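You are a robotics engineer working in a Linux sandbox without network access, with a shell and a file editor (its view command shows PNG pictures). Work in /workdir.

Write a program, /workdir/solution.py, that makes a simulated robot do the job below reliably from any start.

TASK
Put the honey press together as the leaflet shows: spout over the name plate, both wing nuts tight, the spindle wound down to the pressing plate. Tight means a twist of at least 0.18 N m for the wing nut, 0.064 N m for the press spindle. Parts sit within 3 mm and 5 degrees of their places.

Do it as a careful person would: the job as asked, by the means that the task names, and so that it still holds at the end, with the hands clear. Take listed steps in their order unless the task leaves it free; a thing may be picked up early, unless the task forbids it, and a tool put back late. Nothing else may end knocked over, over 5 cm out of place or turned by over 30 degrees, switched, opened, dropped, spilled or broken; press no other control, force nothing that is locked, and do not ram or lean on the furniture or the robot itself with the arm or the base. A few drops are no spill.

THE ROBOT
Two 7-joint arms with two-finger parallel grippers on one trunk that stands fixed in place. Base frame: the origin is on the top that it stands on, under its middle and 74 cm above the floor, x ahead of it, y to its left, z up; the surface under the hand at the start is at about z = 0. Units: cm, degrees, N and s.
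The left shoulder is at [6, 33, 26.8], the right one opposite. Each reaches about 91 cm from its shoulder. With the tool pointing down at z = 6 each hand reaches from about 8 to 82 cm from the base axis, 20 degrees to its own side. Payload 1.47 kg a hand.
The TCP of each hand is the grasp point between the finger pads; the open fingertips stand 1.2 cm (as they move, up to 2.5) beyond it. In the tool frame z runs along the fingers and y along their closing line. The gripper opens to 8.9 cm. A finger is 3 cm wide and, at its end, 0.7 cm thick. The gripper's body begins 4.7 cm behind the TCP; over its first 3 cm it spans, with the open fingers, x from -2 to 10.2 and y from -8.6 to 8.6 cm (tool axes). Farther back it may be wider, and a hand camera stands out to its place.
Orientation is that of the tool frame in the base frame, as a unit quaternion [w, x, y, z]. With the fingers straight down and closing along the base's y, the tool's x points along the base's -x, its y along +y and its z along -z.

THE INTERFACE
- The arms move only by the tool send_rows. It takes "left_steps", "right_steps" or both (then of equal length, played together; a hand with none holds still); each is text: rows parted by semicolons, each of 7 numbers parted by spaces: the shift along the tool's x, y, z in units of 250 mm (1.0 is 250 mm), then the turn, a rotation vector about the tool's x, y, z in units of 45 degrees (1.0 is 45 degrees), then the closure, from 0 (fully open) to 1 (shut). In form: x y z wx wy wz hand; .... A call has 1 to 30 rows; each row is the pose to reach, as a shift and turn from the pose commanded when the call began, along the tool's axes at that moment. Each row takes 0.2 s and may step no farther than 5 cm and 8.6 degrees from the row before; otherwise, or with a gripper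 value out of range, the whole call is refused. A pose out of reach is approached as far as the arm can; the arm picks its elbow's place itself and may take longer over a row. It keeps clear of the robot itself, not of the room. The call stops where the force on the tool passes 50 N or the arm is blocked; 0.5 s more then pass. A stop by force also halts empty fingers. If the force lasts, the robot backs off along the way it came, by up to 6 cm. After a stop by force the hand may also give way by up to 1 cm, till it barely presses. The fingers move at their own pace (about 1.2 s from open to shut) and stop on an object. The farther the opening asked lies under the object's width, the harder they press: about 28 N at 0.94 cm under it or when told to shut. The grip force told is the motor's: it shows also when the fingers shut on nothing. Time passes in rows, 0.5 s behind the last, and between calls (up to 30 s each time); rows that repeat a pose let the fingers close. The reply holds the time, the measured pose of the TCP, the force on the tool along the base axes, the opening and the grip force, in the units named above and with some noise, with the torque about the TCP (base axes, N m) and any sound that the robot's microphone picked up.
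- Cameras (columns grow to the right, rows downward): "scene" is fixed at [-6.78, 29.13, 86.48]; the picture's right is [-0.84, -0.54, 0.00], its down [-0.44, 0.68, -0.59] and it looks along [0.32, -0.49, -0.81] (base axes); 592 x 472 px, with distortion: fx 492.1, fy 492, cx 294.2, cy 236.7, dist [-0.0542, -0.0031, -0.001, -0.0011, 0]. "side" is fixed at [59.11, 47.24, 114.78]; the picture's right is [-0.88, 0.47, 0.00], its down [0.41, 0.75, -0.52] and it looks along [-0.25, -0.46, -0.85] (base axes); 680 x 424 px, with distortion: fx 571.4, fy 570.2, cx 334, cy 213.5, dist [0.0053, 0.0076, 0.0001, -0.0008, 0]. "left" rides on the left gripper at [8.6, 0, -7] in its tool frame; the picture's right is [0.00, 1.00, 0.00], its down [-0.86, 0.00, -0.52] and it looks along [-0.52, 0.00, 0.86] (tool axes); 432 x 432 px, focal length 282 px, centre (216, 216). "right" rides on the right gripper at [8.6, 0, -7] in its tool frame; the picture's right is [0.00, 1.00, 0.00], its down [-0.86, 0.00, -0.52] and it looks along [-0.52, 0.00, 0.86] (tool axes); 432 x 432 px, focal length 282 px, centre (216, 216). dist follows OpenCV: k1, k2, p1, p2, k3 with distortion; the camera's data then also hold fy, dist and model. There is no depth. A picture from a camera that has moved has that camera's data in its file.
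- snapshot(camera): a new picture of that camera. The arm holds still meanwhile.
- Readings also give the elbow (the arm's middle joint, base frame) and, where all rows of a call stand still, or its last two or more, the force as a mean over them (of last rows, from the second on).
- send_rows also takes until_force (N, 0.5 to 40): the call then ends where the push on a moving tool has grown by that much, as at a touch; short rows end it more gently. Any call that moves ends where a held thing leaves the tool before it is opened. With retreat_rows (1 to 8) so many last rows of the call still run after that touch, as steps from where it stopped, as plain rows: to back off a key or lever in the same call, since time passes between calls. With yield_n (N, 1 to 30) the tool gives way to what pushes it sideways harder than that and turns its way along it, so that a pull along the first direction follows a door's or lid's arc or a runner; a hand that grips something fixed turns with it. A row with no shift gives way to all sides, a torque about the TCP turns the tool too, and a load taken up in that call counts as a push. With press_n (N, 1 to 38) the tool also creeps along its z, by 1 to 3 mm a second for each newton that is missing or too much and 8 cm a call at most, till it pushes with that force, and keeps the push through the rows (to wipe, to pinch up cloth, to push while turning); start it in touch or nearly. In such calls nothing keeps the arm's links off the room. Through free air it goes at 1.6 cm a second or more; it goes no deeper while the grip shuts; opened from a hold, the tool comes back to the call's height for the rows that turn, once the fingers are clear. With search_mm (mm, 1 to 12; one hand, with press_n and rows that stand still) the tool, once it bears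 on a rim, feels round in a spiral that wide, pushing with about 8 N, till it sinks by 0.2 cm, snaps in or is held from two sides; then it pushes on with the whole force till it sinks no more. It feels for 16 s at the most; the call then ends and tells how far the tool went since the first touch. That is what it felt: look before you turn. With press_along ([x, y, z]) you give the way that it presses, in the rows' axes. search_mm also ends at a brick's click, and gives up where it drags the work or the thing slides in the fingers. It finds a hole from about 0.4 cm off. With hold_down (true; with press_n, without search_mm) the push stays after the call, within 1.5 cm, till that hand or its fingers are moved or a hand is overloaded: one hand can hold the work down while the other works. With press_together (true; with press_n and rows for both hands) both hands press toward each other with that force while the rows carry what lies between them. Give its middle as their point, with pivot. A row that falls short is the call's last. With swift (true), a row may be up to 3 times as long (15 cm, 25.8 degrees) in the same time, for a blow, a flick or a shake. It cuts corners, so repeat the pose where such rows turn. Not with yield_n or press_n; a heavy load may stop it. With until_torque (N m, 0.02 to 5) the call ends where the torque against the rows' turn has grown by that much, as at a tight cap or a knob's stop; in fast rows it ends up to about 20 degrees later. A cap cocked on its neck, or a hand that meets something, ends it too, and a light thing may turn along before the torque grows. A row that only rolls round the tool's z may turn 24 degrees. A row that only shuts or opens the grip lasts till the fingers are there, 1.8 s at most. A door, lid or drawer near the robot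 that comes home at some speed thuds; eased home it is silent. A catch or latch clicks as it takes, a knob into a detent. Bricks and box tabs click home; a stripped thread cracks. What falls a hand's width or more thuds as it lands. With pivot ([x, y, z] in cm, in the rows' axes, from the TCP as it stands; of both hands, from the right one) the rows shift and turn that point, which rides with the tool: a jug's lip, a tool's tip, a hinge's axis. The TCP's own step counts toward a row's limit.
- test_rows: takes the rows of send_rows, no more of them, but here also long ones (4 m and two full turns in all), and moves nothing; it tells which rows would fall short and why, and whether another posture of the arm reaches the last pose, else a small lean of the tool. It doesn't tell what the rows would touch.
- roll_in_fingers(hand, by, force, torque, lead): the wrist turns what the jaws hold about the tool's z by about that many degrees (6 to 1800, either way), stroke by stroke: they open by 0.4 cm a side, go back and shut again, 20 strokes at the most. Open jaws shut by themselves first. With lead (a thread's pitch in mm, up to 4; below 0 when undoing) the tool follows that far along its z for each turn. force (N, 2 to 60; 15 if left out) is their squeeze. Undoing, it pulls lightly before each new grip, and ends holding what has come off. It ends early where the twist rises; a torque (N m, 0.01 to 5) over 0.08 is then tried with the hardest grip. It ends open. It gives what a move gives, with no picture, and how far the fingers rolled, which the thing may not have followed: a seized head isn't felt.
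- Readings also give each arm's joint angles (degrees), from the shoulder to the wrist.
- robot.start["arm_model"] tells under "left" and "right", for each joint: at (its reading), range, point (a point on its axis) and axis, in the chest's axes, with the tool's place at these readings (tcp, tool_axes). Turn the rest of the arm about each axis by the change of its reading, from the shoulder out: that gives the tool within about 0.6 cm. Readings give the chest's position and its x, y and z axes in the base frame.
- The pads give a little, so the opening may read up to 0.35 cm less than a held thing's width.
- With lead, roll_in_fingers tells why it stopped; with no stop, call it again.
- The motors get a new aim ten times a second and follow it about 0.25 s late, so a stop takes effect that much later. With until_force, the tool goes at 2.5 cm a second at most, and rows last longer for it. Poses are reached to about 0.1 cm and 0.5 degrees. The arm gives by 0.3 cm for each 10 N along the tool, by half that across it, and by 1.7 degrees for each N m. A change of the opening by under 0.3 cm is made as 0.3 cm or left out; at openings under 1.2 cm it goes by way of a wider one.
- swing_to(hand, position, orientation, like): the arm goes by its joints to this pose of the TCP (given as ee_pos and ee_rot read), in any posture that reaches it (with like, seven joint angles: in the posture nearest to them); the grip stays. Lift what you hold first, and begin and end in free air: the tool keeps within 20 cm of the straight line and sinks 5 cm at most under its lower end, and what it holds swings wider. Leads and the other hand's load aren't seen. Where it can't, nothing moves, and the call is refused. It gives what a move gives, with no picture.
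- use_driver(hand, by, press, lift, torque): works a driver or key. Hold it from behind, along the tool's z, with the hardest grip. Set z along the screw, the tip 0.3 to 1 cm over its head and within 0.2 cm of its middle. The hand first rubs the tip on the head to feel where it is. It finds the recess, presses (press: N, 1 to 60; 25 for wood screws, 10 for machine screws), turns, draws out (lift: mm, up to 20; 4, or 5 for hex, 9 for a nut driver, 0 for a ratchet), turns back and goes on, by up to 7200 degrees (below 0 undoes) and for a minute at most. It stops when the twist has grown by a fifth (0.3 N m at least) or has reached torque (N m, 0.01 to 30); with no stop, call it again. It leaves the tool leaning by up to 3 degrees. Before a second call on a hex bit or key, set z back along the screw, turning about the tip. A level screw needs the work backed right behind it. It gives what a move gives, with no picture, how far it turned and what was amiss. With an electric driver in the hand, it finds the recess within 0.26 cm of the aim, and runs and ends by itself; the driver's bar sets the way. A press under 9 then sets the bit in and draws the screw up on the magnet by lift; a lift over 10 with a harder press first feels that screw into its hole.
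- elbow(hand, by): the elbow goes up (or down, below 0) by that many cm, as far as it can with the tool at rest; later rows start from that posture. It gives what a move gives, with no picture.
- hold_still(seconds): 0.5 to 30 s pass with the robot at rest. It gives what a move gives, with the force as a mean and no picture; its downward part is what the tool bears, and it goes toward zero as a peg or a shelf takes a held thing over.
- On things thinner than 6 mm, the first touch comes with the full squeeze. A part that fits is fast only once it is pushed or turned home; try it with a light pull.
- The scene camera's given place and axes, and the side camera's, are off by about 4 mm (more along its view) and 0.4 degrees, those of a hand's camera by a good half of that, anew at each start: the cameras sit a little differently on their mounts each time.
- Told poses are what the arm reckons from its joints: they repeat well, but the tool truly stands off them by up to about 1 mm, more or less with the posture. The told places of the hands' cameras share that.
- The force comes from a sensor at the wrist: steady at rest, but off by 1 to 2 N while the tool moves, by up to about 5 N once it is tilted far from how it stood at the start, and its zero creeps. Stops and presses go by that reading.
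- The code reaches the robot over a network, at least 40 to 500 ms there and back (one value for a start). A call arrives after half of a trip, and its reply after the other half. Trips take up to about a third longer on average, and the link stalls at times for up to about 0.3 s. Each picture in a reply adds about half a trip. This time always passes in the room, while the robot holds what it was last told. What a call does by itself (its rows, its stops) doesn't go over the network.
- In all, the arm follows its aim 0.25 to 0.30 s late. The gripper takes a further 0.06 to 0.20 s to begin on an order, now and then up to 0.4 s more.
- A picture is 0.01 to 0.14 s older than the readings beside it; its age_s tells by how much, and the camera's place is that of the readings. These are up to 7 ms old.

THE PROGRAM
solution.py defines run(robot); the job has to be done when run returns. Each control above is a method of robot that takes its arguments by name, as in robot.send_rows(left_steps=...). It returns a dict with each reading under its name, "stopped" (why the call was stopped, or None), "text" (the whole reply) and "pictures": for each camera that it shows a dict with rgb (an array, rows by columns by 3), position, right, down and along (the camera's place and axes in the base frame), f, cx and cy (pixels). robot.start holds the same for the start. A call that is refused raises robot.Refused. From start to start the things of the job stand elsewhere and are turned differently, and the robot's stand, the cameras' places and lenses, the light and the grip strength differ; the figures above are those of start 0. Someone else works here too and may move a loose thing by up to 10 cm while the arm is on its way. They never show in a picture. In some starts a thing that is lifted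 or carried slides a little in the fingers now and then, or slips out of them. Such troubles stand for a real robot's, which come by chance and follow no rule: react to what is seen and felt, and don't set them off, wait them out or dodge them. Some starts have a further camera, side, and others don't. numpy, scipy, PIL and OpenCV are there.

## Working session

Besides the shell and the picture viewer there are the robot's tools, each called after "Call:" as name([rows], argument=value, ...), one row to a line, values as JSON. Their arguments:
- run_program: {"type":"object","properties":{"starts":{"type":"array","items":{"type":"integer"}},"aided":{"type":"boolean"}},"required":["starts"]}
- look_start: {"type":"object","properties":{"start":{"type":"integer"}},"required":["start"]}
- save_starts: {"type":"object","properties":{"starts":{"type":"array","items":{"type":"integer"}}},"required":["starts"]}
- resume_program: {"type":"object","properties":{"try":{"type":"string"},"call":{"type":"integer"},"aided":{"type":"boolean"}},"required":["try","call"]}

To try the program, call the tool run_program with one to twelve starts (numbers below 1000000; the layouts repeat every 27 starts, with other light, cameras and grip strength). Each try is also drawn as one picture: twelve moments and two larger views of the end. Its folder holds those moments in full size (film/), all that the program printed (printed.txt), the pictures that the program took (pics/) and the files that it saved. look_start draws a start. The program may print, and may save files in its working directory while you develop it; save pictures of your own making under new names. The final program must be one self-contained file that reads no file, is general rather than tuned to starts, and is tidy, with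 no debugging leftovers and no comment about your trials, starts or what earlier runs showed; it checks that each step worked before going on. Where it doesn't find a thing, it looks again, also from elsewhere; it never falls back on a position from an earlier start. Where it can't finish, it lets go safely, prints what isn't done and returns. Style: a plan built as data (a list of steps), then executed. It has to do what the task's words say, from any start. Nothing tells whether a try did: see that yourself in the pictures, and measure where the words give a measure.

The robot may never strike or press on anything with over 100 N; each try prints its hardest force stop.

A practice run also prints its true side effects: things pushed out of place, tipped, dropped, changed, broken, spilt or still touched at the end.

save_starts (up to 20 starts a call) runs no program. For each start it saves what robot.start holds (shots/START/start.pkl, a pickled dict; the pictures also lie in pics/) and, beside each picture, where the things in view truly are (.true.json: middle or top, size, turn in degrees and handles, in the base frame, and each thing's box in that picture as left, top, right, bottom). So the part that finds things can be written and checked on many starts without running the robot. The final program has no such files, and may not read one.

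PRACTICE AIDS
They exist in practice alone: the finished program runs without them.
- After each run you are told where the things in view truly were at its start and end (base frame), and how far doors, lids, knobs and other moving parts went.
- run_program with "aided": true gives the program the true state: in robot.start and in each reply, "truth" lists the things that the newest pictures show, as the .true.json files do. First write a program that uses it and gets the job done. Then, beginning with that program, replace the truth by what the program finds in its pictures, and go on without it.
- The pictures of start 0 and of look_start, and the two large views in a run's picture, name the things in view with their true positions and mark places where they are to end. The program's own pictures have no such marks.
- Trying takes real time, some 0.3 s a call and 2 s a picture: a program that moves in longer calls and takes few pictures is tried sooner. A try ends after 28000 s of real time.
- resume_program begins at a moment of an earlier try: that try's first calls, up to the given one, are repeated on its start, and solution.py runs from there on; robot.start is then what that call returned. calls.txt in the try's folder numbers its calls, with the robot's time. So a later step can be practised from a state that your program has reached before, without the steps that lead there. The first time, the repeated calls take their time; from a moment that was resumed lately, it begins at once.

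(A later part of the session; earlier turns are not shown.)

```bash
cd /workdir && cat src/10_geom.py src/20_parts.py src/30_kin.py
```

```text
"""Assembles the honey press as its leaflet shows.

The hand cameras find the parts, whose models are fitted to the edges in the pictures. A model
of the arms chooses grips and postures that keep clear of the room. The job is the list PLAN at
the end of this file; every step is checked by a look, or by the twist felt, before the next.
Lengths are in cm, angles in degrees, poses are 4 x 4 matrices in the base frame.
"""
import contextlib
import copy
import itertools
import math
from dataclasses import dataclass, field

import cv2
import numpy as np
from scipy import ndimage
from scipy.sparse.csgraph import dijkstra
from scipy.spatial.transform import Rotation


class Setback(Exception):
    """A step did not work out this time and may be tried again."""


# ---------------------------------------------------------------------------- poses

def pose(position=(0, 0, 0), axes=None):
    T = np.eye(4)
    T[:3, 3] = position
    if axes is not None:
        T[:3, :3] = axes
    return T


def shift(x=0.0, y=0.0, z=0.0):
    return pose((x, y, z))


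def turn(axis, angle):
    return pose(axes=Rotation.from_euler(axis, angle, degrees=True).as_matrix())


def nudge(v):
    """The pose given by a shift v[:3] and a rotation vector v[3:6]."""
    return pose(v[:3], cv2.Rodrigues(np.radians(np.array(v[3:6], float)))[0])


def inverse(T):
    return pose(-T[:3, :3].T @ T[:3, 3], T[:3, :3].T)


def apply(T, points):
    return points @ T[:3, :3].T + T[:3, 3]


def difference(A, B):
    """The shift and rotation vector that lead from A to B, along A's axes."""
    D = inverse(A) @ B
    return np.r_[D[:3, 3], Rotation.from_matrix(D[:3, :3]).as_rotvec(degrees=True)]


def apart(A, B):
    """Distance and angle between two poses."""
    v = difference(A, B)
    return np.linalg.norm(v[:3]), np.linalg.norm(v[3:])


def heading(T):
    """The direction of a pose's x axis, seen from above."""
    return math.degrees(math.atan2(T[1, 0], T[0, 0]))


def lean(T):
    """The angle between a pose's z axis and the vertical."""
    return math.degrees(math.acos(np.clip(T[2, 2], -1, 1)))


def wrap(angle, period=360):
    return (angle + period / 2) % period - period / 2


def unit(v):
    return v / np.maximum(np.linalg.norm(v, axis=-1, keepdims=True), 1e-9)


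def standing(x, y, z=0.0, yaw=0.0):
    return shift(x, y, z) @ turn('z', yaw)


def levelled(T, z):
    return standing(*T[:2, 3], z, heading(T))


def circle(radius, count):
    angles = np.linspace(0, 2 * np.pi, count, endpoint=False)
    return radius * np.c_[np.cos(angles), np.sin(angles)]


DOWN = turn('y', 180)


# ---------------------------------------------------------------------------- solids

class Solid:
    """A convex prism or a tube along its own z. It serves for clearance, sight and edges.

    Its colour is the one seen from above. Without foot, the edges at its lower end do not show.
    """

    def __init__(self, span, outline=None, radius=None, bore=0.0, at=None, colour=None, foot=True):
        self.span, self.radius, self.bore, self.colour, self.foot = span, radius, bore, colour, foot
        self.at = np.eye(4) if at is None else at
        self.outline = None if outline is None else np.array(outline, float)
        self.normals = np.array([[0, 0, -1.0], [0, 0, 1.0]])
        self.offsets = np.array([-span[0], span[1]], float)
        if outline is not None:
            side = np.roll(self.outline, -1, 0) - self.outline
            out = unit(np.c_[side[:, 1], -side[:, 0]])
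            out *= np.sign(np.sum(out * (self.outline - self.outline.mean(0)), 1))[:, None]
            self.normals = np.r_[self.normals, np.c_[out, np.zeros(len(out))]]
            self.offsets = np.r_[self.offsets, np.sum(out * self.outline, 1)]

    def placed(self, T):
        other = copy.copy(self)
        other.at = T @ self.at
        return other

    @property
    def corners(self):
        around = circle(self.radius, 16) if self.outline is None else self.outline
        return apply(self.at, np.array([(x, y, z) for x, y in around for z in self.span]))

    def distance(self, points):
        """Signed distance of points from the surface; never too large."""
        local = (points - self.at[:3, 3]) @ self.at[:3, :3]
        along = np.maximum(self.span[0] - local[..., 2], local[..., 2] - self.span[1])
        if self.outline is None:
            across = np.hypot(local[..., 0], local[..., 1])
            across = np.maximum(across - self.radius, self.bore - across if self.bore else -np.inf)
        else:
            across = (local @ self.normals[2:].T - self.offsets[2:]).max(-1)
        return np.hypot(np.maximum(along, 0), np.maximum(across, 0)) + np.minimum(np.maximum(along, across), 0)

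    def hides(self, eye, points):
        """Which of the points the solid hides from the eye."""
        back = inverse(self.at)
        eye = apply(back, eye)
        ray = apply(back, points) - eye
        slope = ray @ self.normals.T
        t = (self.offsets - 0.01 - self.normals @ eye) / np.where(np.abs(slope) < 1e-9, 1e-9, slope)
        enter = np.where(slope <= -1e-9, t, 0).max(1)
        leave = np.where(slope > -1e-9, t, 1).min(1)
        hollow = 0
        if self.outline is None:
            a, b = np.sum(ray[:, :2] ** 2, 1) + 1e-12, ray[:, :2] @ eye[:2]

            def chord(radius):
                half = np.sqrt(np.maximum(b * b - a * (eye[:2] @ eye[:2] - radius ** 2), 0))
                return np.maximum(enter, (-b - half) / a), np.minimum(leave, (half - b) / a)

            enter, leave = chord(self.radius - 0.02)
            if self.bore:
                first, last = chord(self.bore + 0.02)
                hollow = np.maximum(last - first, 0)
        return (leave - enter - hollow) * np.linalg.norm(ray, axis=1) > 0.01

    def edges(self, eye, step):
        """Points on the edges and on the contour seen from the eye, and their tangents."""
        lines, points, tangents = [], [], []
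        ends = self.span if self.foot else self.span[1:]
        ex, ey, _ = apply(inverse(self.at), eye)
        if self.outline is None:
            for radius, z in itertools.product({self.radius, self.bore} - {0}, ends):
                x, y = circle(1, max(12, int(2 * np.pi * radius / step))).T
                points.append(np.c_[radius * x, radius * y, np.full(len(x), z)])
                tangents.append(np.c_[-y, x, 0 * x])
            if math.hypot(ex, ey) > self.radius:
                for side in (-1, 1):
                    a = math.atan2(ey, ex) + side * math.acos(self.radius / math.hypot(ex, ey))
                    lines.append([(self.radius * math.cos(a), self.radius * math.sin(a), z) for z in self.span])
        else:
            facing = self.normals[2:, :2] @ (ex, ey) > self.offsets[2:]
            sharp = (facing != np.roll(facing, 1)) | (len(facing) == 4)
            for a, b, shows in zip(self.outline, np.roll(self.outline, -1, 0), sharp):
                lines += [[(*a, z), (*b, z)] for z in ends] + [[(*a, z) for z in self.span]] * int(shows)
        for a, b in np.array(lines, float).reshape(-1, 2, 3):
            count = int(np.linalg.norm(b - a) / step + 0.5)
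            points.append(a + (b - a) * ((np.arange(count) + 0.5) / max(count, 1))[:, None])
            tangents.append(np.tile(unit(b - a), (count, 1)))
        return apply(self.at, np.concatenate(points)), np.concatenate(tangents) @ self.at[:3, :3].T


def box(xs, ys, zs, **more):
    return Solid(zs, [(xs[0], ys[0]), (xs[1], ys[0]), (xs[1], ys[1]), (xs[0], ys[1])], **more)


def tube(radius, span, bore=0.0, **more):
    return Solid(span, radius=radius, bore=bore, **more)


def placed(solids, T):
    return [solid.placed(T) for solid in solids]


def concealed(eye, points, solids):
    """Which of the points some solid hides from the eye."""
    hidden = np.zeros(len(points), bool)
    line = np.linspace(eye, points.mean(0), 12)
    slack = np.linalg.norm(line[1] - line[0]) + np.linspace(0, np.linalg.norm(points - line[-1], axis=1).max(), 12)
    for solid in solids:
        if np.any(solid.distance(line) < slack):
            hidden |= solid.hides(eye, points)
    return hidden


# ---------------------------------------------------------------------------- the parts
# Each part has its origin in the middle of its underside, with z up as it ends up in the press.
# The frame's name plate faces its -x; the pan's spout lies along its x.

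POST = 7.8            # from the middle of the frame to each post
BASE_TOP = 1.8
SHOULDER = 13.5       # where the cross bar rests on the posts
STUD_TOP = 16.0
PAN_FLOOR = 0.4
COMB_TOP = 5.2
BAR_TOP = 1.6
BUSH_TOP = 2.4
PLATE_TOP = 4.8
SPINDLE_TOP = 9.2
KNOB_BOTTOM = 7.6
WING = [(0.8, 0.18), (1.7, 0.65), (2.0, 1.9), (1.73, 2.18), (1.25, 2.18), (0.8, 1.3)]
KNOB = [(2.46 * math.cos(a), 2.46 * math.sin(a)) for lobe in range(0, 360, 60) for a in np.radians([lobe - 7, lobe + 7])]

SHAPES = {
    'frame': [box((-6.69, 6.69), (-9.95, 9.95), (0.65, 1.63), colour='red'),
              tube(6.47, (BASE_TOP, 2.28), 6.06, foot=False)]
    + [tube(radius, span, at=shift(y=y)) for y in (-POST, POST)
       for radius, span in ((0.72, (BASE_TOP, SHOULDER)), (0.37, (SHOULDER, 15.92)))],
    'pan': [tube(5.82, (0, 3), 5.53, colour='grey', foot=False), tube(4.73, (PAN_FLOOR, 1.08), 4.52, foot=False),
            tube(0.55, (5.8, 8.8), at=shift(z=1.0) @ turn('y', 90))],
    'basket': [tube(4.3, (0, 8), 4.04, colour='yellow', foot=False), tube(4.04, (0, 5.25), foot=False)],
    'plate': [tube(3.93, (0, 0.7), colour='grey', foot=False), tube(1.1, (0.7, 4.78))],
    'bar': [box((-9.69, 9.69), (-1.49, 1.49), (0, 1.57), colour='red'), tube(1.37, (BAR_TOP, BUSH_TOP), 0.76)]
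    + [tube(0.44, (1.56, 1.58), at=shift(x), foot=False) for x in (-POST, POST)],
    'nut': [tube(0.89, (0, 1.2), 0.42, colour='amber')]
    + [Solid((-0.16, 0.16), WING, at=turn('z', a) @ turn('x', 90), colour='amber') for a in (0, 180)],
    'spindle': [Solid((KNOB_BOTTOM, 9.1), KNOB, colour='black'), tube(0.57, (0.85, KNOB_BOTTOM), colour='grey'),
                tube(0.4, (0, 0.85))],
    'rest': [box((-7, 7), (-2.2, 2.2), (0, 0.77), colour='wood'), tube(1.7, (0.8, 4), 0.63)]
    + [tube(0.25, (0.8, 1.7), at=shift(x)) for x in (-5, 5)],
    'leaflet': [Solid((-21, 21), [(-9.6, 0), (9.6, 0), (8.75, 26.2)], at=turn('x', 90), colour='other')],
}


@dataclass
class Lie:
    """A way for a thing to lie about: its pose, the turn after which it looks the same (0 if it is
    round), and how far it may stray from that pose along and about its own axes."""
    at: np.ndarray
    period: float
    leeway: tuple = (0.8, 0.8, 0.05, 0.3, 0.3, 5)


LIES = {
    'frame': [Lie(shift(), 180)],
    'leaflet': [Lie(turn('z', -30), 60, (2, 2, 0.05, 0.1, 0.5, 4))],
    'rest': [Lie(shift(), 180)],
    'basket': [Lie(shift(), 0)],
    'pan': [Lie(shift(), 0)],
    'plate': [Lie(shift(), 0)],
    'bar': [Lie(shift(), 180)],
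    'spindle': [Lie(shift(z=0.8), 60, (0.8, 0.8, 0.2, 2, 2, 15))]
    + [Lie(shift(0, 5, 0.45) @ turn('x', 73) @ turn('z', roll), 360, (0.8, 0.4, 0.8, 5, 8, 12)) for roll in (0, 30)],
    'nut': [Lie(shift(z=0.6), 180, (0.5, 0.5, 0.6, 2, 2, 15)),
            Lie(shift(0, 1.1, 1.1) @ turn('x', 90), 360, (0.5, 0.5, 0.5, 4, 15, 8))],
}


# ---------------------------------------------------------------------------- model of the arms

LINKS = np.array([[0, 0, 0], [0, 0, 0], [0, 0, 29.3], [5.25, 0, 0], [-7.75, 0, 34.25], [0, 0, 0],
                  [-7.6, 0, 9.7], [0, 0, 14.98]])
CAMERA = shift(8.585, 0, -7.008) @ turn('y', -31.13) @ turn('z', 90)
WIDEST = 8.88
# link, one end, other end, radius: of the right arm; the left one is its mirror image
CAPSULES = [(0, (0, -1.5, 0), (0, 5, 0), 5.3),
            (1, (0, 8, 0), (0, 8, 12), 4.8), (1, (0, 5, 12.5), (0, 0, 12.5), 5.0), (1, (0, 0, 16), (0, 0, 19), 4.7),
            (2, (0, 0, -7), (4, 0, -2), 4.7), (2, (5.25, 1, 0), (5.25, -5, 0), 4.9),
            (3, (0, -7.5, 0), (-7.75, -7.5, 9), 4.3), (3, (-7.75, -4, 9.5), (-7.75, 0, 9.5), 4.6),
            (3, (-7.75, 0, 13), (-7.75, 0, 18), 4.3),
            (4, (0, -1, -14), (0, -6, -7), 3.7), (4, (0, -6.3, -3.5), (0, -6.3, 0), 3.7),
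            (5, (0, -3, 0), (0, 1.5, 0), 4.2), (5, (-4, 0, 0), (-7.6, 0, -1), 4.2), (5, (-7.6, 0, 2), (-7.6, 0, 9), 4.1)]
MAST = [((0, 0, 0), (0, 0, 5), 5.0), ((7, 0, 8), (-11, 0, 10), 3.5), ((0.5, 0, 10), (-16.5, 0, 70), 2.4),
        ((-15, 0, 76), (-11, 0, 83), 7.0)]
# margins to the room: of the links, the hand's body, the fingers and the travelling hand; to the robot itself
LINK_MARGIN, HAND_MARGIN, FINGER_MARGIN, TRAVEL_MARGIN, SELF_MARGIN = 1.8, 0.7, 0.08, 2.2, 1.0


def beads(a, b, radius, gap=3.5):
    """Spheres (x, y, z, radius) that fill a capsule."""
    count = 1 + math.ceil(math.dist(a, b) / gap)
    return np.c_[np.linspace(a, b, count), np.full(count, radius)]


def fingertip(opening):
    """How far the fingertips stand beyond the TCP."""
    return math.sqrt(5.5 ** 2 - (opening / 2 - 0.89) ** 2) - 3.0


def finger_spheres(opening):
    y, z = opening / 2, fingertip(opening)
    side = [(x, y + 0.35, z - back, 0.35) for x in np.linspace(-1.2, 1.2, 5) for back in (0.35, 0.95)]
    side += [(x, y + 0.6, z - back, 0.6) for x in (-0.95, 0, 0.95) for back in (1.5, 2.5, 3.5)]
    return np.array([(x, s * y, z, r) for x, y, z, r in side for s in (-1, 1)])


def hand_spheres(opening):
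    y, z = opening / 2, fingertip(opening)
    a = math.radians(40.2) - math.asin((y - 0.89) / 5.5)
    knuckle = (3.5 + 4.4 * math.cos(a) - 2.4 * math.sin(a), -9.1 + 4.4 * math.sin(a) + 2.4 * math.cos(a))
    side = [(0, y + 1.3, z - 5, 1.4), (0, (y + 1.3 + knuckle[0]) / 2, (z - 5 + knuckle[1]) / 2, 1.4),
            (0, *knuckle, 1.3), (0, 1.2, -6.7, 2.1), (0, 3.6, -6.7, 2.1), (1.3, 4.7, -5.5, 0.8),
            (-1.3, 4.7, -5.5, 0.8), (0, 2.7, -9.5, 2.9), (0, 1.2, -12.5, 3.9), (0, 4.8, -16.5, 1.3)]
    middle = [(8.7, 0, -8.3, 2.8), (5.3, 0, -11, 1.4), (-4, 0, -10, 2.6), (-4, 0, -13, 2.6), (0, 0, -9, 3.0)]
    return np.array([(x, s * y, z, r) for x, y, z, r in side for s in (-1, 1)] + middle)


def hand_solids(opening):
    """What of the hand gets in the way of its camera."""
    y, z = opening / 2, fingertip(opening)
    return [box((-1.6, 1.6), sorted((s * (y - 0.08), s * (y + thick))), span) for s in (-1, 1)
            for thick, span in ((0.85, (z - 1, z + 0.1)), (1.35, (z - 4.3, z - 0.7)), (4.5, (-8, z - 4)))]


def carried(frames, spheres):
    """The spheres' middles for each of many poses."""
    return spheres[:, :3] @ frames[:, :3, :3].transpose(0, 2, 1) + frames[:, None, :3, 3]


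def room_gap(middles, radii, solids):
    """For each set of spheres, its least distance from the solids."""
    gap = np.full(len(middles), np.inf)
    low, high = middles.min(1), middles.max(1)
    bound = np.linalg.norm(high - low, axis=1) / 2 + radii.max() + 4
    for solid in solids:
        near = solid.distance((low + high) / 2) < bound
        if near.any():
            gap[near] = np.minimum(gap[near], (solid.distance(middles[near]) - radii).min(1))
    return gap


def sphere_gap(middles, radii, others, other_radii):
    square = np.sum(middles ** 2, -1)[..., None] + np.sum(others ** 2, -1)[..., None, :] \
        - 2 * middles @ np.swapaxes(others, -1, -2)
    return (np.sqrt(np.maximum(square, 0)) - radii[:, None] - other_radii).min((1, 2))


class Room:
    """What an arm must keep clear of: solids, the table first, and spheres of the robot's other parts.

    A hand that travels has a load, which may be empty, and keeps a wider margin.
    """

    def __init__(self, solids, robot, openings, load=None):
        self.solids, self.robot, self.travel = solids, robot, load is not None
        self.body = np.concatenate([hand_spheres(w) for w in openings] + [load] * self.travel)
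        self.fingers = np.concatenate([finger_spheres(w) for w in openings])
        self.hand = np.r_[self.body, self.fingers[::3]]

    def hand_gap(self, tools):
        """Clearance of the hand and its load at many tool poses."""
        spheres, margin = (self.hand, TRAVEL_MARGIN) if self.travel else (self.body, HAND_MARGIN)
        middles = carried(tools, spheres)
        gaps = [room_gap(middles, spheres[:, 3] + margin, self.solids),
                sphere_gap(middles, spheres[:, 3] + SELF_MARGIN, self.robot[:, :3], self.robot[:, 3])]
        if not self.travel:
            middles, radii = carried(tools, self.fingers), self.fingers[:, 3] + FINGER_MARGIN
            table = room_gap(middles, radii, self.solids[:1])
            gaps += [4 * room_gap(middles, radii, self.solids[1:]), np.where(table < 0, table, np.inf)]
        return np.min(gaps, 0)


class Chain:
    """Kinematics and shape of one arm. Its methods take many postures at once."""

    def __init__(self, model, chest):
        self.shoulder = np.array(model['point'][0]) + chest
        mirror = math.copysign(1, model['axis'][0][2])
        self.signs = np.array([mirror, 1, mirror, 1, mirror, 1, mirror])
        self.limits = np.array(model['range'], float).T
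        self.spheres = [np.concatenate([beads(a, b, r) for k, a, b, r in CAPSULES if k == link]) * [1, mirror, 1, 1]
                        for link in range(6)]
        x, y, z = self.shoulder
        self.column = np.r_[beads((x, y, 2), (x, y, z - 5), 4.8), [(x, y, -1, 6.6)]]
        self.starts = self.random_postures(200)

    def random_postures(self, count):
        return np.random.default_rng(1).uniform([-110, -70, -90, 50, -150, 10, -170],
                                                [130, 50, 90, 150, 150, 130, 170], (count, 7))

    def frames(self, q):
        """The frames of the seven links and of the tool."""
        angles = np.radians(np.atleast_2d(q) * self.signs)
        T = np.tile(pose(self.shoulder), (len(angles), 1, 1))
        frames = np.empty((len(angles), 8, 4, 4))
        for k, (c, s) in enumerate(zip(np.cos(angles).T[:, :, None], np.sin(angles).T[:, :, None])):
            T[:, :3, 3] += T[:, :3, :3] @ LINKS[k]
            i, j = (2, 0) if k % 2 else (0, 1)
            T[:, :3, i], T[:, :3, j] = c * T[:, :3, i] + s * T[:, :3, j], c * T[:, :3, j] - s * T[:, :3, i]
            frames[:, k] = T
        frames[:, 7] = T @ (pose(LINKS[7]) @ turn('z', 180))
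        return frames

    def track(self, q, goals, rounds, damping=1e-4):
        """Goes to the goals with the least joint motion, as the robot does. Gives the miss too."""
        for k in range(rounds + 1):
            frames = self.frames(q)
            tool = frames[:, 7]
            spin = Rotation.from_matrix(goals[:, :3, :3] @ tool[:, :3, :3].transpose(0, 2, 1)).as_rotvec()
            error = np.c_[(goals[:, :3, 3] - tool[:, :3, 3]) / 20, spin]
            if k == rounds:
                return q, 20 * np.linalg.norm(error, axis=1)
            axes = np.stack([frames[:, j, :3, 2 - j % 2] for j in range(7)], 1) * self.signs[:, None]
            J = np.concatenate([np.cross(axes, tool[:, None, :3, 3] - frames[:, :7, :3, 3]) / 20, axes], 2)
            step = (J @ np.linalg.solve(J.transpose(0, 2, 1) @ J + damping * np.eye(6), error[..., None]))[..., 0]
            q = q + np.degrees(step / np.maximum(1, np.abs(step).max(1, keepdims=True) / 0.6))

    def body(self, q, opening):
        """All spheres of the arm in one posture."""
        frames = self.frames(q)[0]
        groups = list(zip(frames, self.spheres)) + [(frames[7], hand_spheres(opening)),
                                                    (frames[7], finger_spheres(opening)[::5])]
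        return np.concatenate([np.c_[apply(T, s[:, :3]), s[:, 3]] for T, s in groups])

    def clearance(self, q, room):
        """By how much each posture keeps its margins; below 0 it does not."""
        frames = self.frames(q)
        links = [(carried(frames[:, k], s), s[:, 3]) for k, s in enumerate(self.spheres)]
        links.append((carried(frames[:, 7], room.hand), room.hand[:, 3]))

        def group(*which):
            return np.concatenate([links[k][0] for k in which], 1), np.concatenate([links[k][1] for k in which])

        arm, radii = group(1, 2, 3, 4, 5)
        gaps = [room.hand_gap(frames[:, 7]), room_gap(arm, radii + LINK_MARGIN, room.solids),
                sphere_gap(arm, radii + SELF_MARGIN, room.robot[:, :3], room.robot[:, 3]),
                sphere_gap(*group(3, 4, 5, 6), self.column[:, :3], self.column[:, 3] + SELF_MARGIN),
                sphere_gap(*group(4, 5, 6), *group(0, 1)) - SELF_MARGIN,
                sphere_gap(*group(6), *group(2, 3)) - SELF_MARGIN,
                np.minimum(q - self.limits[0] - 8, self.limits[1] - 8 - q).min(1) / 8,
                (q[:, 3] - 35) / 8]
        return np.min(gaps, 0)

    def follow(self, q, tools, room):
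        """Runs each posture along its row of tool poses; gives the last posture and least clearance."""
        q, gap = q.copy(), np.full(len(q), np.inf)
        for k in range(tools.shape[1]):
            alive = np.flatnonzero(gap > -1)
            if not len(alive):
                break
            q[alive], miss = self.track(q[alive], tools[alive, k], 2)
            gap[alive] = np.minimum(gap[alive], np.where(miss < 0.1, self.clearance(q[alive], room), -9))
        return q, gap

    def way(self, start, goal, room, tilt=180):
        """Postures between which the joints may move in straight lines from start to goal."""
        ends = np.array([start, goal])
        end_gaps = np.minimum(self.clearance(ends, room), 1.0) - 0.15
        pointing = self.frames(ends)[:, 7, :3, 2]
        upright = np.cos(min(np.pi, np.arccos(np.clip(-pointing[:, 2].max(), -1, 1)) + np.radians(tilt)))

        def free(q):
            away = np.abs(q[:, None] - ends).max(2)
            need = np.minimum(end_gaps + np.maximum(away - 6, 0) / 15, 1.0).min(1)
            return (self.clearance(q, room) >= need) & (-self.frames(q)[:, 7, 2, 2] >= upright)

        def line(a, b):
            return np.linspace(a, b, 2 + int(np.max(np.abs(b - a) * [2, 2, 2, 2, 1, 1, 0.6]) / 5))

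        if free(line(start, goal)).all():
            return [goal]
        rng = np.random.default_rng(2)
        for spread in (1.0, 2.0):
            nodes = start + (goal - start) * rng.uniform(-0.2, 1.2, (500, 1)).clip(0, 1) \
                + rng.normal(0, spread, (500, 7)) * rng.uniform(4, 20, (500, 1))
            nodes = np.r_[ends, nodes[free(nodes)][:160]]
            lengths = np.linalg.norm((nodes[:, None] - nodes) * [1, 1, 1, 1, 0.7, 0.7, 0.4], axis=2) + 15
            checked = set()
            for _ in range(500):
                cost, before = dijkstra(lengths, indices=0, return_predecessors=True)
                if not np.isfinite(cost[1]):
                    break
                path = [1]
                while path[0]:
                    path.insert(0, before[path[0]])
                for a, b in zip(path, path[1:]):
                    if (a, b) not in checked and not free(line(nodes[a], nodes[b])).all():
                        lengths[a, b] = lengths[b, a] = 0
                        break
                    checked.add((a, b))
                else:
                    return list(nodes[path[1:]])
        return None


def sampled(corners, step=2.5, angle=12):
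    """Tool poses along many routes, each given by its corner poses."""
    corners = np.array(corners)
    tools = [corners[:, 0]]
    for A, B in zip(corners.transpose(1, 0, 2, 3), corners.transpose(1, 0, 2, 3)[1:]):
        move = B[:, :3, 3] - A[:, :3, 3]
        spin = Rotation.from_matrix(A[:, :3, :3].transpose(0, 2, 1) @ B[:, :3, :3]).as_rotvec(degrees=True)
        count = max(1, math.ceil(max(np.linalg.norm(move, axis=1).max() / step,
                                     np.linalg.norm(spin, axis=1).max() / angle)))
        for t in np.arange(1, count + 1) / count:
            T = A.copy()
            T[:, :3, 3] += t * move
            T[:, :3, :3] = A[:, :3, :3] @ Rotation.from_rotvec(t * spin, degrees=True).as_matrix()
            tools.append(T)
    return np.stack(tools, 1)


def crowding(gap):
    """The cost of little clearance."""
    return 3 * np.exp(-np.clip(gap, 0, 3))


@dataclass
class Route:
    """Tool poses to pass in straight lines, what they stand for, and the posture found for the first."""
    corners: list
    cost: float = 0.0
    choice: object = None
    posture: np.ndarray = None
    straight: bool = False


def solve(chain, now, routes, room, travel, batch=20):
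    """The routes that the arm can run, best first. The room 'travel' holds for the way there."""
    tools = sampled([route.corners for route in routes])
    gap = room.hand_gap(tools.reshape(-1, 4, 4)).reshape(len(routes), -1).min(1)
    gap = np.minimum(gap, travel.hand_gap(tools[:, 0]))
    here, room_now = chain.frames(now)[0, 7], chain.clearance(now[None], travel)[0]
    own = np.array([route.cost for route in routes])
    least = own + crowding(gap)
    turning = np.array([apart(here, T)[1] for T in tools[:, 0]])
    order = [k for k in np.argsort(least + turning / 300, kind='stable') if gap[k] >= 0]

    def rate(q, which, straight):
        _, gaps = chain.follow(q, tools[which], room)
        costs = own[which] + crowding(gaps) + 0.5 * (not straight) + np.abs(q - now) @ [1, 1, 1, 1, 1, 1, 0.3] / 250 \
            + np.maximum(np.abs(q) - [130, 55, 130, 155, 130, 130, 135], 0).sum(1) / 30 + 2.5 * (q[:, 5] < 0)
        return [Route(routes[k].corners, cost, routes[k].choice, posture, straight)
                for k, cost, posture, left in zip(which, costs, q, gaps) if left >= 0]

    def settled(k, slack):
        return found and min(route.cost for route in found) < least[k] + slack

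    found = []
    for first in range(0, len(order), batch):
        chosen = np.array(order[first:first + batch])
        if settled(chosen[0], 3):
            break
        q, gaps = chain.follow(np.tile(now, (len(chosen), 1)), sampled([[here, T] for T in tools[chosen, 0]])[:, 1:], travel)
        good = (gaps >= min(0.3, room_now - 0.1)) & (turning[chosen] < 150)
        found += rate(q[good], chosen[good], True)
        if settled(chosen[0], 1.3):
            break
        seeds = np.r_[[now], chain.starts[:800 // len(chosen)]]
        which = np.repeat(chosen, len(seeds))
        q, _ = chain.track(np.tile(seeds, (len(chosen), 1)), tools[which, 0], 14, 1e-2)
        q, miss = chain.track(wrap(q), tools[which, 0], 2)
        good = (miss < 0.05) & np.all((q > chain.limits[0]) & (q < chain.limits[1]), 1)
        found += rate(q[good], which[good], False)
    return sorted(found, key=lambda route: route.cost)
```

```bash
cd /workdir && cat src/40_vision.py src/45_find.py src/50_arm.py src/60_hands.py
```

```text
# ---------------------------------------------------------------------------- pictures

def pick_up(image, pixels):
    """The image's values at an array of pixel places, which has three axes."""
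    pixels = np.float32(pixels)
    return cv2.remap(image, pixels[..., 0], pixels[..., 1], cv2.INTER_LINEAR, borderMode=cv2.BORDER_REPLICATE)


def ramp(value, low, high):
    return np.clip((value - low) / (high - low), 0, 1)


def sort_colours(rgb):
    """How well each pixel matches each colour, judged against the green of the table."""
    red, green, blue = np.log(cv2.GaussianBlur(rgb, (0, 0), 0.8) + 8).transpose(2, 0, 1)
    a, b = red - green, blue - green
    greenish = (np.abs(a + b + 0.27) < 0.13) & (np.abs(a) < 0.25)
    a, b, light = (v - np.median(v[greenish] if greenish.any() else v) for v in (a, b, green))
    table = ramp(a + b, 0.14, 0.08) * ramp(b, -0.22, -0.12) * ramp(np.exp(red) - 8, 248, 238)
    grey = (1 - table) * ramp(a, 0.28, 0.2) * ramp(b, -0.1, -0.03)
    amber = ramp(b, -0.24, -0.4)
    wood = ramp(a, 0.14, 0.2) * ramp(b, -0.04, -0.1) * (1 - amber)
    return {'other': 1 - table, 'grey': grey, 'black': grey * ramp(light, -0.15, -0.45), 'amber': amber,
            'wood': wood, 'yellow': amber + wood, 'red': ramp(a, 0.2, 0.35) * ramp(b, -0.18, -0.08)}


def stencil(shape, outlines):
    """A mask that is 1 within the hull of each set of pixel places."""
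    mask = np.zeros(shape, np.uint8)
    for outline in outlines:
        cv2.fillConvexPoly(mask, cv2.convexHull(np.int32(np.clip(outline, -3000, 3000) * 16)), 1, shift=4)
    return mask


class View:
    """A picture from a hand camera, with the place that it was taken from."""

    def __init__(self, picture, arm):
        self.arm = arm
        self.rgb = np.float32(picture['rgb'])
        axes = Rotation.from_matrix(np.array([picture['right'], picture['down'], picture['along']]).T).as_matrix()
        self.told = pose(picture['position'], axes)
        self.tool = self.told @ inverse(CAMERA)
        self.focal, self.middle = picture['f'], np.array([picture['cx'], picture['cy']]) - 0.5
        self.size = np.array(self.rgb.shape[1::-1])
        smooth = cv2.GaussianBlur(self.rgb, (0, 0), 0.6)
        smooth /= np.median(smooth.reshape(-1, 3), 0).clip(70)
        self.contrast = smooth @ np.float32([[0.2, 0.9, 0.3], [0.3, -0.9, 0.3], [0.15, 0, -0.6]])
        self.grain = 1.2 * np.median(np.linalg.norm(np.diff(self.contrast, axis=0), axis=2))
        self.colours = sort_colours(self.rgb)
        self.hand = placed(hand_solids(arm.opening), self.tool)
        self.clear = 1 - np.float32(stencil(self.rgb.shape[:2], [self.project(solid.corners) for solid in self.hand]))

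    @property
    def camera(self):
        return self.told @ nudge(self.arm.mount)

    def pixels(self, points):
        """Where points given in the camera's frame show."""
        return self.focal * points[..., :2] / np.maximum(points[..., 2:], 0.5) + self.middle

    def project(self, points):
        return self.pixels(apply(inverse(self.camera), points))

    def inside(self, pixels, rim=2):
        return np.all((pixels > rim) & (pixels < self.size - 1 - rim), -1)

    def sees(self, points, others=()):
        """Which of the points are in the picture and not hidden."""
        seen = apply(inverse(self.camera), points)
        return self.inside(self.pixels(seen), 4) & (seen[:, 2] > 2) & ~concealed(self.camera[:3, 3], points, [*others, *self.hand])

    def outline(self, solids, T, others=(), step=5):
        """Visible edge points of solids at T (camera frame): in their frame, as pixels, their normals."""
        eye = inverse(T)[:3, 3]
        spacing = step * max(np.linalg.norm(eye), 8) / self.focal
        points, tangents = map(np.concatenate, zip(*[solid.edges(eye, spacing) for solid in solids]))
        keep = self.sees(apply(self.camera @ T, points), others)
        for solid in solids:
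            keep[keep] = ~solid.hides(eye, points[keep])
        pixels = self.pixels(apply(T, points[keep]))
        along = unit(self.pixels(apply(T, points[keep] + 0.01 * tangents[keep])) - pixels)
        return points[keep], pixels, along[:, ::-1] * [1, -1]

    def crossings(self, pixels, normals, reach):
        """The four clearest edges on each normal: how far off they lie, and how clear they are (0 to 1)."""
        steps = np.arange(-reach - 2, reach + 2.01, 0.5)
        line = pixels[:, None] + normals[:, None] * steps[:, None]
        aside = (normals[:, ::-1] * [1, -1])[:, None]
        profile = sum(pick_up(self.contrast, line + k * aside) for k in (-2, -1, 0, 1, 2)) / 5
        strength = np.linalg.norm(profile[:, 2:] - profile[:, :-2], axis=2)
        before, here, after = strength[:, :-2], strength[:, 1:-1], strength[:, 2:]
        offsets = steps[2:-2] + np.clip(0.25 * (before - after) / np.minimum(before - 2 * here + after, -1e-6), -0.5, 0.5)
        above = np.where((here >= before) & (here > after), np.maximum(here - self.grain, 0), 0)
        best = np.argsort(-above, 1)[:, :4]
        above = np.take_along_axis(above, best, 1)
        return np.take_along_axis(offsets, best, 1), above / (above + 0.015 + 0.25 * above[:, :1])


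@dataclass
class Fit:
    values: np.ndarray
    support: float      # how well the model's visible edges lie on edges of the pictures, 0 to 0.8
    count: int
    pose: np.ndarray = None
    score: float = 1.0  # how well the colours match, where they were looked at


def fit_edges(sights, leeway, reaches):
    """Finds the values that lay models on the edges of pictures.

    A sight is (view, solids, place, others): place(values) is the solids' pose in the camera's
    frame, and others may hide them. leeway tells how far from zero each value is likely to be.
    """
    leeway = np.array(leeway, float)
    values = np.zeros(len(leeway))
    for reach in reaches:
        found = []
        for view, solids, place, others in sights:
            points, pixels, normals = view.outline(solids, place(values), others)
            if len(points) > 3:
                moved = [view.pixels(apply(place(values + step), points)) - pixels for step in np.diag(leeway) * 1e-3]
                found.append((np.sum(np.array(moved) * normals, 2).T * 1e3, *view.crossings(pixels, normals, reach)))
        if not found:
            return Fit(values, 0.0, 0)
        slope, offsets, clearness = map(np.concatenate, zip(*found))
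        step = np.zeros(len(leeway))
        for scale in np.geomspace(reach * 0.6, max(0.6, reach * 0.2), 12):
            misses = offsets - (slope @ step)[:, None]
            belief = clearness * np.exp(-0.5 * (misses / scale) ** 2)
            weight = belief / (belief.sum(1, keepdims=True) + 0.25) / (2 * scale) ** 2
            matrix = slope.T @ (slope * weight.sum(1)[:, None]) + np.eye(len(leeway))
            step += 1.6 ** (scale > 1) * np.linalg.solve(matrix, slope.T @ np.sum(weight * misses, 1) - values / leeway - step)
        values = values + step * leeway
    support = np.mean(np.max(clearness * np.exp(-(misses / 1.2) ** 2), 1))
    return Fit(values, support, len(slope))


def fit_pose(views, solids, guess, leeway, reaches=(8, 4, 2), others=(), held=False):
    """Refines a pose, given in the base frame or, if held, in the tool's.

    leeway has six values: shifts and turns along the guess's own axes.
    """
    def sight(view):
        start = inverse(view.camera) @ (view.tool @ guess if held else guess)
        return view, solids, lambda values: start @ nudge(values), others

    fit = fit_edges([sight(view) for view in views], np.maximum(leeway, 1e-4), reaches)
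    fit.pose = guess @ nudge(fit.values)
    return fit


# ---------------------------------------------------------------------------- finding things

class Map:
    """A level grid on which several pictures are laid over each other. Known solids are left out."""

    def __init__(self, views, low, high, cell, known):
        self.views, self.low, self.cell, self.known = views, np.array(low), cell, known
        self.places = np.stack(np.meshgrid(*[np.arange(a, b, cell) for a, b in zip(low, high)]), -1)
        self.shape, self.sights = self.places.shape[:2], {}

    def sight(self, view, z):
        """Where the cells at height z show in a picture, and whether they do."""
        if (view, z) not in self.sights:
            eye = view.camera[:3, 3]
            points = apply(inverse(view.camera), np.dstack([self.places, np.full(self.shape, z)]))
            pixels = view.pixels(points)
            shadows = [eye[:2] + (c[:, :2] - eye[:2]) * (eye[2] - z) / (eye[2] - c[:, 2:].clip(z, eye[2] - 1))
                       for c in (solid.corners for solid in self.known) if c[:, 2].max() > z - 0.2]
            hidden = stencil(self.shape, [(shadow - self.low) / self.cell for shadow in shadows])
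            self.sights[view, z] = pixels, view.inside(pixels) * (points[..., 2] > 1) * (1 - hidden) * pick_up(view.clear, pixels)
        return self.sights[view, z]

    def layer(self, colour, z):
        """How well the cells at height z match a colour. One sight of the table rules out all 'other'."""
        sights = [self.sight(view, z) for view in self.views]
        match = np.array([pick_up(view.colours[colour], pixels) for view, (pixels, _) in zip(self.views, sights)])
        shows = np.array([shows for _, shows in sights])
        if colour == 'other':
            return np.float32(1 - np.max((1 - match) * shows, 0))
        return np.float32(np.sum(match * shows, 0) / (np.sum(shows, 0) + 0.05))

    def extent(self):
        """The corners of the table, as far as it shows."""
        table = ndimage.binary_opening(self.layer('other', 0) < 0.4, np.ones((5, 5)))
        labels, count = ndimage.label(table)
        if not count:
            raise Setback('the table is not in sight')
        places = self.places[labels == 1 + np.bincount(labels[table] - 1).argmax()]
        return places.min(0), places.max(0)

    def clutter(self):
        """Tubes that cover the larger patches where something unknown hides the table."""
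        shown = np.any([self.sight(view, 0)[1] > 0.5 for view in self.views], 0)
        hidden = ndimage.binary_closing((self.layer('other', 0) > 0.6) & shown, np.ones((3, 3)))
        sizes = cv2.distanceTransform(np.uint8(hidden), cv2.DIST_L2, 5) * self.cell
        tubes = []
        while sizes.max() > 2.3 and len(tubes) < 20:
            radius, middle = float(sizes.max()), self.places[np.unravel_index(sizes.argmax(), self.shape)]
            tubes.append(tube(radius + 0.7, (0, 15 if radius < 8 else 27), at=shift(*middle)))
            sizes[np.linalg.norm(self.places - middle, axis=2) < radius + 0.7] = 0
        return tubes

    def search(self, solids, lie, count):
        """The places where the pattern of these solids stands out best, as (score, pose)."""
        areas = {}
        for solid in placed(solids, lie.at):
            if solid.colour:
                areas.setdefault(solid.colour, []).append(solid.corners)
        levels = {colour: self.layer(colour, round(2 * np.percentile(np.concatenate(corners)[:, 2], 60)) / 2)
                  for colour, corners in areas.items()}
        extent = np.hypot(*np.concatenate(sum(areas.values(), []))[:, :2].T).max()
        half = int((extent + 2) / self.cell)
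        yaws = np.linspace(0, lie.period, math.ceil(lie.period / max(4, 30 / extent)) or 1, endpoint=False)
        scores = np.zeros((len(yaws), *self.shape), np.float32)
        for score, yaw in zip(scores, yaws):
            masks = {colour: stencil((2 * half + 1,) * 2, [apply(turn('z', yaw), c)[:, :2] / self.cell + half for c in corners])
                     for colour, corners in areas.items()}
            away = cv2.distanceTransform(1 - np.max(list(masks.values()), 0), cv2.DIST_L2, 5) * self.cell
            for colour, mask in masks.items():
                around = (away > 0.3) & (cv2.distanceTransform(1 - mask, cv2.DIST_L2, 5) * self.cell < 1.5)
                kernel = (mask - around * mask.sum() / max(around.sum(), 1)) / np.sum(list(masks.values()))
                score += cv2.filter2D(levels[colour], -1, np.float32(kernel), borderType=cv2.BORDER_REPLICATE)
        best = scores.max(0)
        peaks = np.argwhere((best == ndimage.maximum_filter(best, int(3 / self.cell))) & (best > 0.15))
        return [(best[i, j], standing(*self.places[i, j], 0, yaws[scores[:, i, j].argmax()]) @ lie.at)
                for i, j in sorted(peaks, key=lambda peak: -best[tuple(peak)])[:count]]


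def identify(area, kind, count=3):
    """The fits of a kind of thing on a map, best first."""
    fits = []
    for lie in LIES[kind]:
        for score, guess in area.search(SHAPES[kind], lie, count):
            fit = fit_pose(area.views, SHAPES[kind], guess, lie.leeway, others=area.known)
            fit.score = score
            fits.append(fit)
    return sorted(fits, key=lambda fit: -fit.score * fit.support)

# ---------------------------------------------------------------------------- driving the arms

class Arm:
    """One arm with its gripper and camera."""

    def __init__(self, robot, side, readings):
        self.robot, self.side, self.readings = robot, side, readings
        self.chain = Chain(robot.start['arm_model'][side], np.array(robot.start['chest position']))
        self.closure = 1 - self.reading('gripper_width') / WIDEST
        self.mount = np.zeros(6)            # how the camera truly sits, against what is told
        self.held, self.load = None, None   # the part in the fingers, and its pose in the tool's frame
        self.grip = None
        self.aim = self.tool                # the pose last commanded, from which the rows count

    def reading(self, name):
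        return np.array(self.readings[f'{self.side}_{name}'], float)

    @property
    def tool(self):
        w, x, y, z = self.reading('ee_rot')
        return pose(self.reading('ee_pos'), Rotation.from_quat([x, y, z, w]).as_matrix())

    @property
    def joints(self):
        return self.reading('joint angles')

    @property
    def opening(self):
        return float(self.reading('gripper_width'))

    def call(self, control, **arguments):
        try:
            reply = getattr(self.robot, control)(**arguments)
        except self.robot.Refused as refusal:
            raise Setback(f'{control} was refused: {refusal}') from None
        self.readings.update(reply)
        return reply

    def send(self, rows, **options):
        """Sends rows, each a shift and a rotation vector along the tool's axes."""
        text = '; '.join(' '.join(f'{v:.5f}' for v in [*(row[:3] / 25), *(row[3:] / 45), np.clip(self.closure, 0, 1)])
                         for row in rows)
        aim = self.aim @ nudge(rows[-1])
        reply = self.call('send_rows', **{f'{self.side}_steps': text}, **options)
        distance, angle = apart(aim, self.tool)
        as_told = distance < 0.2 and angle < 1 and not reply['stopped'] and 'press_n' not in options
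        self.aim = aim @ nudge(0.3 * difference(aim, self.tool)) if as_told else self.tool
        return reply

    def glide(self, goal, step=3.0, **options):
        """Moves straight toward the goal; gives the last reply, which may tell of a stop."""
        while True:
            move = difference(self.aim, goal)
            count = max(1, math.ceil(max(np.linalg.norm(move[:3]) / step, np.linalg.norm(move[3:]) / 8)))
            rows = [move * k / count for k in range(1, min(count, 30) + 1)]
            aim = self.aim @ nudge(rows[-1])
            reply = self.send(rows, **options)
            if count <= 30 or reply['stopped'] or apart(self.tool, aim)[0] > 1 or apart(self.tool, aim)[1] > 3:
                return reply

    def move(self, goal, step=3.0, exact=False):
        """Moves straight to the goal, and with exact corrects what is left over."""
        for _ in range(3):
            reply = self.glide(goal, step)
            distance, angle = apart(self.tool, goal)
            if reply['stopped']:
                raise Setback(f'the {self.side} arm was stopped: {reply["stopped"]}')
            if distance < (0.07 if exact else 0.3) and angle < (0.3 if exact else 1.2):
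                return
        if distance > 0.3 or angle > 1.2:
            raise Setback(f'the {self.side} arm fell short')

    def feel(self, goal, step=1.0, force=6):
        """Moves straight toward the goal until it touches something; gives the way that is left."""
        self.glide(goal, step, until_force=force)
        return apart(self.tool, goal)[0]

    def orbit(self, middle, angle, pitch, step=8, **options):
        """Turns the tool clockwise about the vertical through a point, sinking as on a thread."""
        tool, count = self.aim, math.ceil(angle / step)
        rows = []
        for part in np.arange(1, count + 1) / count * angle:
            goal = standing(*middle[:2], -pitch * part / 360, -part) @ shift(*-middle[:2]) @ tool
            rows.append(np.r_[difference(tool, goal)[:3], -part * tool[2, :3]])
        return self.send(rows, **options)

    def roll(self, angle):
        count = max(1, math.ceil(abs(angle) / 20))
        if self.send([np.r_[np.zeros(5), angle * k / count] for k in range(1, count + 1)])['stopped']:
            raise Setback(f'the {self.side} hand cannot turn')

    def swing(self, posture):
        """Goes by the joints to a posture, in short pieces; tells whether the arm took that posture."""
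        start = self.joints
        path = self.chain.frames(np.linspace(start, posture, 21))[:, 7]
        chord = np.linspace(path[0, :3, 3], path[-1, :3, 3], 21)
        if np.linalg.norm(path[:, :3, 3] - chord, axis=1).max() > 14 or path[:, 2, 3].min() < chord[:, 2].min() - 3 \
                or np.abs(posture - start)[:4].max() > 90:
            return self.swing((start + posture) / 2) and self.swing(posture)
        x, y, z, w = Rotation.from_matrix(path[-1, :3, :3]).as_quat()
        reply = self.call('swing_to', hand=self.side, position=path[-1, :3, 3].tolist(),
                          orientation=[w, x, y, z], like=posture.tolist())
        self.aim = self.tool
        if reply['stopped']:
            raise Setback(f'the {self.side} arm was stopped: {reply["stopped"]}')
        return np.abs(self.joints - posture).max() < 12

    def open(self, width):
        self.closure = 1 - width / WIDEST
        self.send([np.zeros(6)])

    def rest(self, seconds=0.5):
        self.call('hold_still', seconds=seconds)

    def picture(self):
        self.rest()
        return View(self.call('snapshot', camera=self.side)['pictures'][self.side], self)



# ---------------------------------------------------------------------------- grips

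@dataclass(eq=False)
class Grip:
    at: np.ndarray      # the tool's pose in the part's frame
    width: float        # of the part between the pads
    opening: float      # of the jaws on the way in and out
    cost: float = 0.0


def pinch(point, azimuth, tilt, depth, width):
    """The tool pose whose jaws close level along the azimuth and reach depth below the point.

    The tool leans by tilt about the closing line; above 0, its camera is on the upper side.
    """
    c, s = math.cos(math.radians(tilt)), abs(math.sin(math.radians(tilt)))
    from_tip = max((depth - 1.5 * s) / c, min(depth / (c + s), 0.6))
    aside = math.copysign(1.5 - (depth - from_tip * c) / s, tilt) if s > 1e-6 else 0.0
    return shift(*point) @ turn('z', azimuth - 90) @ DOWN @ turn('y', tilt) \
        @ shift(aside, 0, from_tip - fingertip(width))


TILTS = (0, 15, -15, 30)


def wall_grips(radius, rim, depth, width, azimuths):
    return [Grip(pinch(apply(turn('z', a), np.array([radius, 0, rim - 0.8])), a + flip, tilt, depth - 0.8, width),
                 width, 2.6, abs(tilt) / 12) for a in azimuths for flip in (0, 180) for tilt in TILTS]


def upright_grips(kind):
    """The ways to hold a part that stands as it will in the press."""
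    if kind == 'pan':
        return wall_grips(5.6, 3.0, 1.6, 0.4, [a for a in range(-150, 181, 15) if abs(a) > 25])
    if kind == 'basket':
        return wall_grips(4.03, 8.0, 2.1, 0.5, range(0, 360, 20))
    if kind == 'plate':
        return [Grip(pinch((0, 0, 3.8), a, tilt, 1.0, 2.2), 2.2, 4.2, abs(tilt) / 12)
                for a in range(0, 360, 20) for tilt in TILTS]
    if kind == 'bar':
        return [Grip(pinch((x, 0, 0.9), a, tilt, 0.65, 3.0), 3.0, 5.0, abs(tilt) / 6 + abs(x) / 2)
                for a in (90, -90) for x in (0, -3, 3) for tilt in TILTS]
    if kind == 'nut':
        return [Grip(pinch((0, 0, 1.9), a, tilt, 1.0, 4.0), 4.0, 5.2, abs(tilt) / 12) for a in (0, 180) for tilt in TILTS]
    return [Grip(pinch((0, 0, 8.4), a, tilt, 1.0 + abs(tilt) / 50, 4.6), 4.6, 6.6, abs(tilt) / 12)
            for a in range(30, 390, 60) for tilt in TILTS]


def fitting_grips(kind, T):
    """The grips in which a part at the pose T can be taken straight to its place."""
    if lean(T) < 25:
        return upright_grips(kind)
    back, along = inverse(T), heading(T @ turn('y', -90))
    if kind == 'spindle':
        return [Grip(back @ pinch(apply(T, np.array([0, 0, 8.35])), along + 90, tilt, depth, 4.7), 4.7, 6.4,
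                     abs(tilt - 40) / 20 + 2 - depth) for tilt in (50, 40, 30, 15, 0) for depth in (2.0, 1.4)]
    if kind == 'nut' and abs(T[2, 0]) < 0.17:
        return [Grip(back @ pinch(apply(T, np.array([0, 0, 1.8])), along - 90, tilt, 0.65, 4.0), 4.0, 5.2, (30 + tilt) / 30)
                for tilt in (-30, -20, -10, 0)]
    return []


def rough_grips(kind, T):
    """Grips in which the pads meet a part at two places that face each other, however it lies."""
    solids, grips = SHAPES[kind], []
    middle = shift(*bulk(kind)[:, :3].mean(0))
    along = heading(T @ turn('y', -90)) if lean(T) > 25 else heading(T)
    for azimuth, tilt in itertools.product(range(0, 360, 15), (0, 15, -15, -30, 35, 50)):
        tool = middle @ pose(axes=(inverse(T) @ turn('z', along + azimuth) @ DOWN @ turn('y', tilt))[:3, :3])
        eye = (tool @ shift(z=-500))[:3, 3]
        x, y, z = apply(inverse(tool), np.concatenate([solid.edges(eye, 0.1)[0] for solid in solids])).T
        options = []
        for aside, tips in itertools.product(np.arange(-3, 3.1, 0.5), z.min() + np.arange(0.6, 3.5, 0.3)):
            between, well_on = (np.abs(x - aside) < 1.6) & (z < tips + 0.1), (np.abs(x - aside) < 1.2) & (z < tips - 0.3)
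            if not well_on.any():
                continue
            low, high = y[between].min(), y[between].max()
            a, b = (np.c_[x, z][well_on & touches] for touches in (y < low + 0.06, y > high - 0.06))
            if len(a) and len(b) and high - low < 6:
                skew = np.linalg.norm(np.maximum(0, np.maximum(a.min(0) - b.max(0), b.min(0) - a.max(0)))) / (high - low)
                both = np.r_[a, b]
                cost = 8 * skew + np.linalg.norm(both.mean(0)) / 2 + 0.3 / (0.2 + np.ptp(both, axis=0).max()) \
                    + np.hypot(aside - both[:, 0].mean(), tips - 0.8 - both[:, 1].mean()) / 2 + abs(tilt) / 60
                if skew < 0.2:
                    options.append(Grip(tool @ shift(aside, (low + high) / 2, tips - fingertip(high - low)),
                                        high - low, math.ceil(2 * (high - low + 0.8)) / 2, cost))
        grips += options
    return grips


def bulk(kind):
    """Spheres that enclose a part, for its clearance while it is carried."""
    def ring(radius, z, size):
        return [(radius * math.cos(a), radius * math.sin(a), z, size) for a in np.radians(np.arange(0, 360, 30))]

    return np.array({
        'pan': ring(4.6, 1.5, 1.7) + [(0, 0, 1.5, 1.6), (7.9, 0, 1.0, 1.0)],
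        'basket': ring(3.0, 1.5, 1.7) + ring(3.0, 4, 1.7) + ring(3.0, 6.5, 1.7),
        'plate': ring(3.0, 0.6, 1.1) + [(0, 0, 1.2, 1.3)],
        'bar': [(x, 0, 1.0, 1.7) for x in np.linspace(-8.5, 8.5, 11)],
        'nut': [(0, 0, 0.8, 1.1), (1.3, 0, 1.4, 1.0), (-1.3, 0, 1.4, 1.0)],
        'spindle': ring(1.6, 8.4, 1.1) + [(0, 0, z, 0.7) for z in np.linspace(0.6, 7, 7)]}[kind])
```

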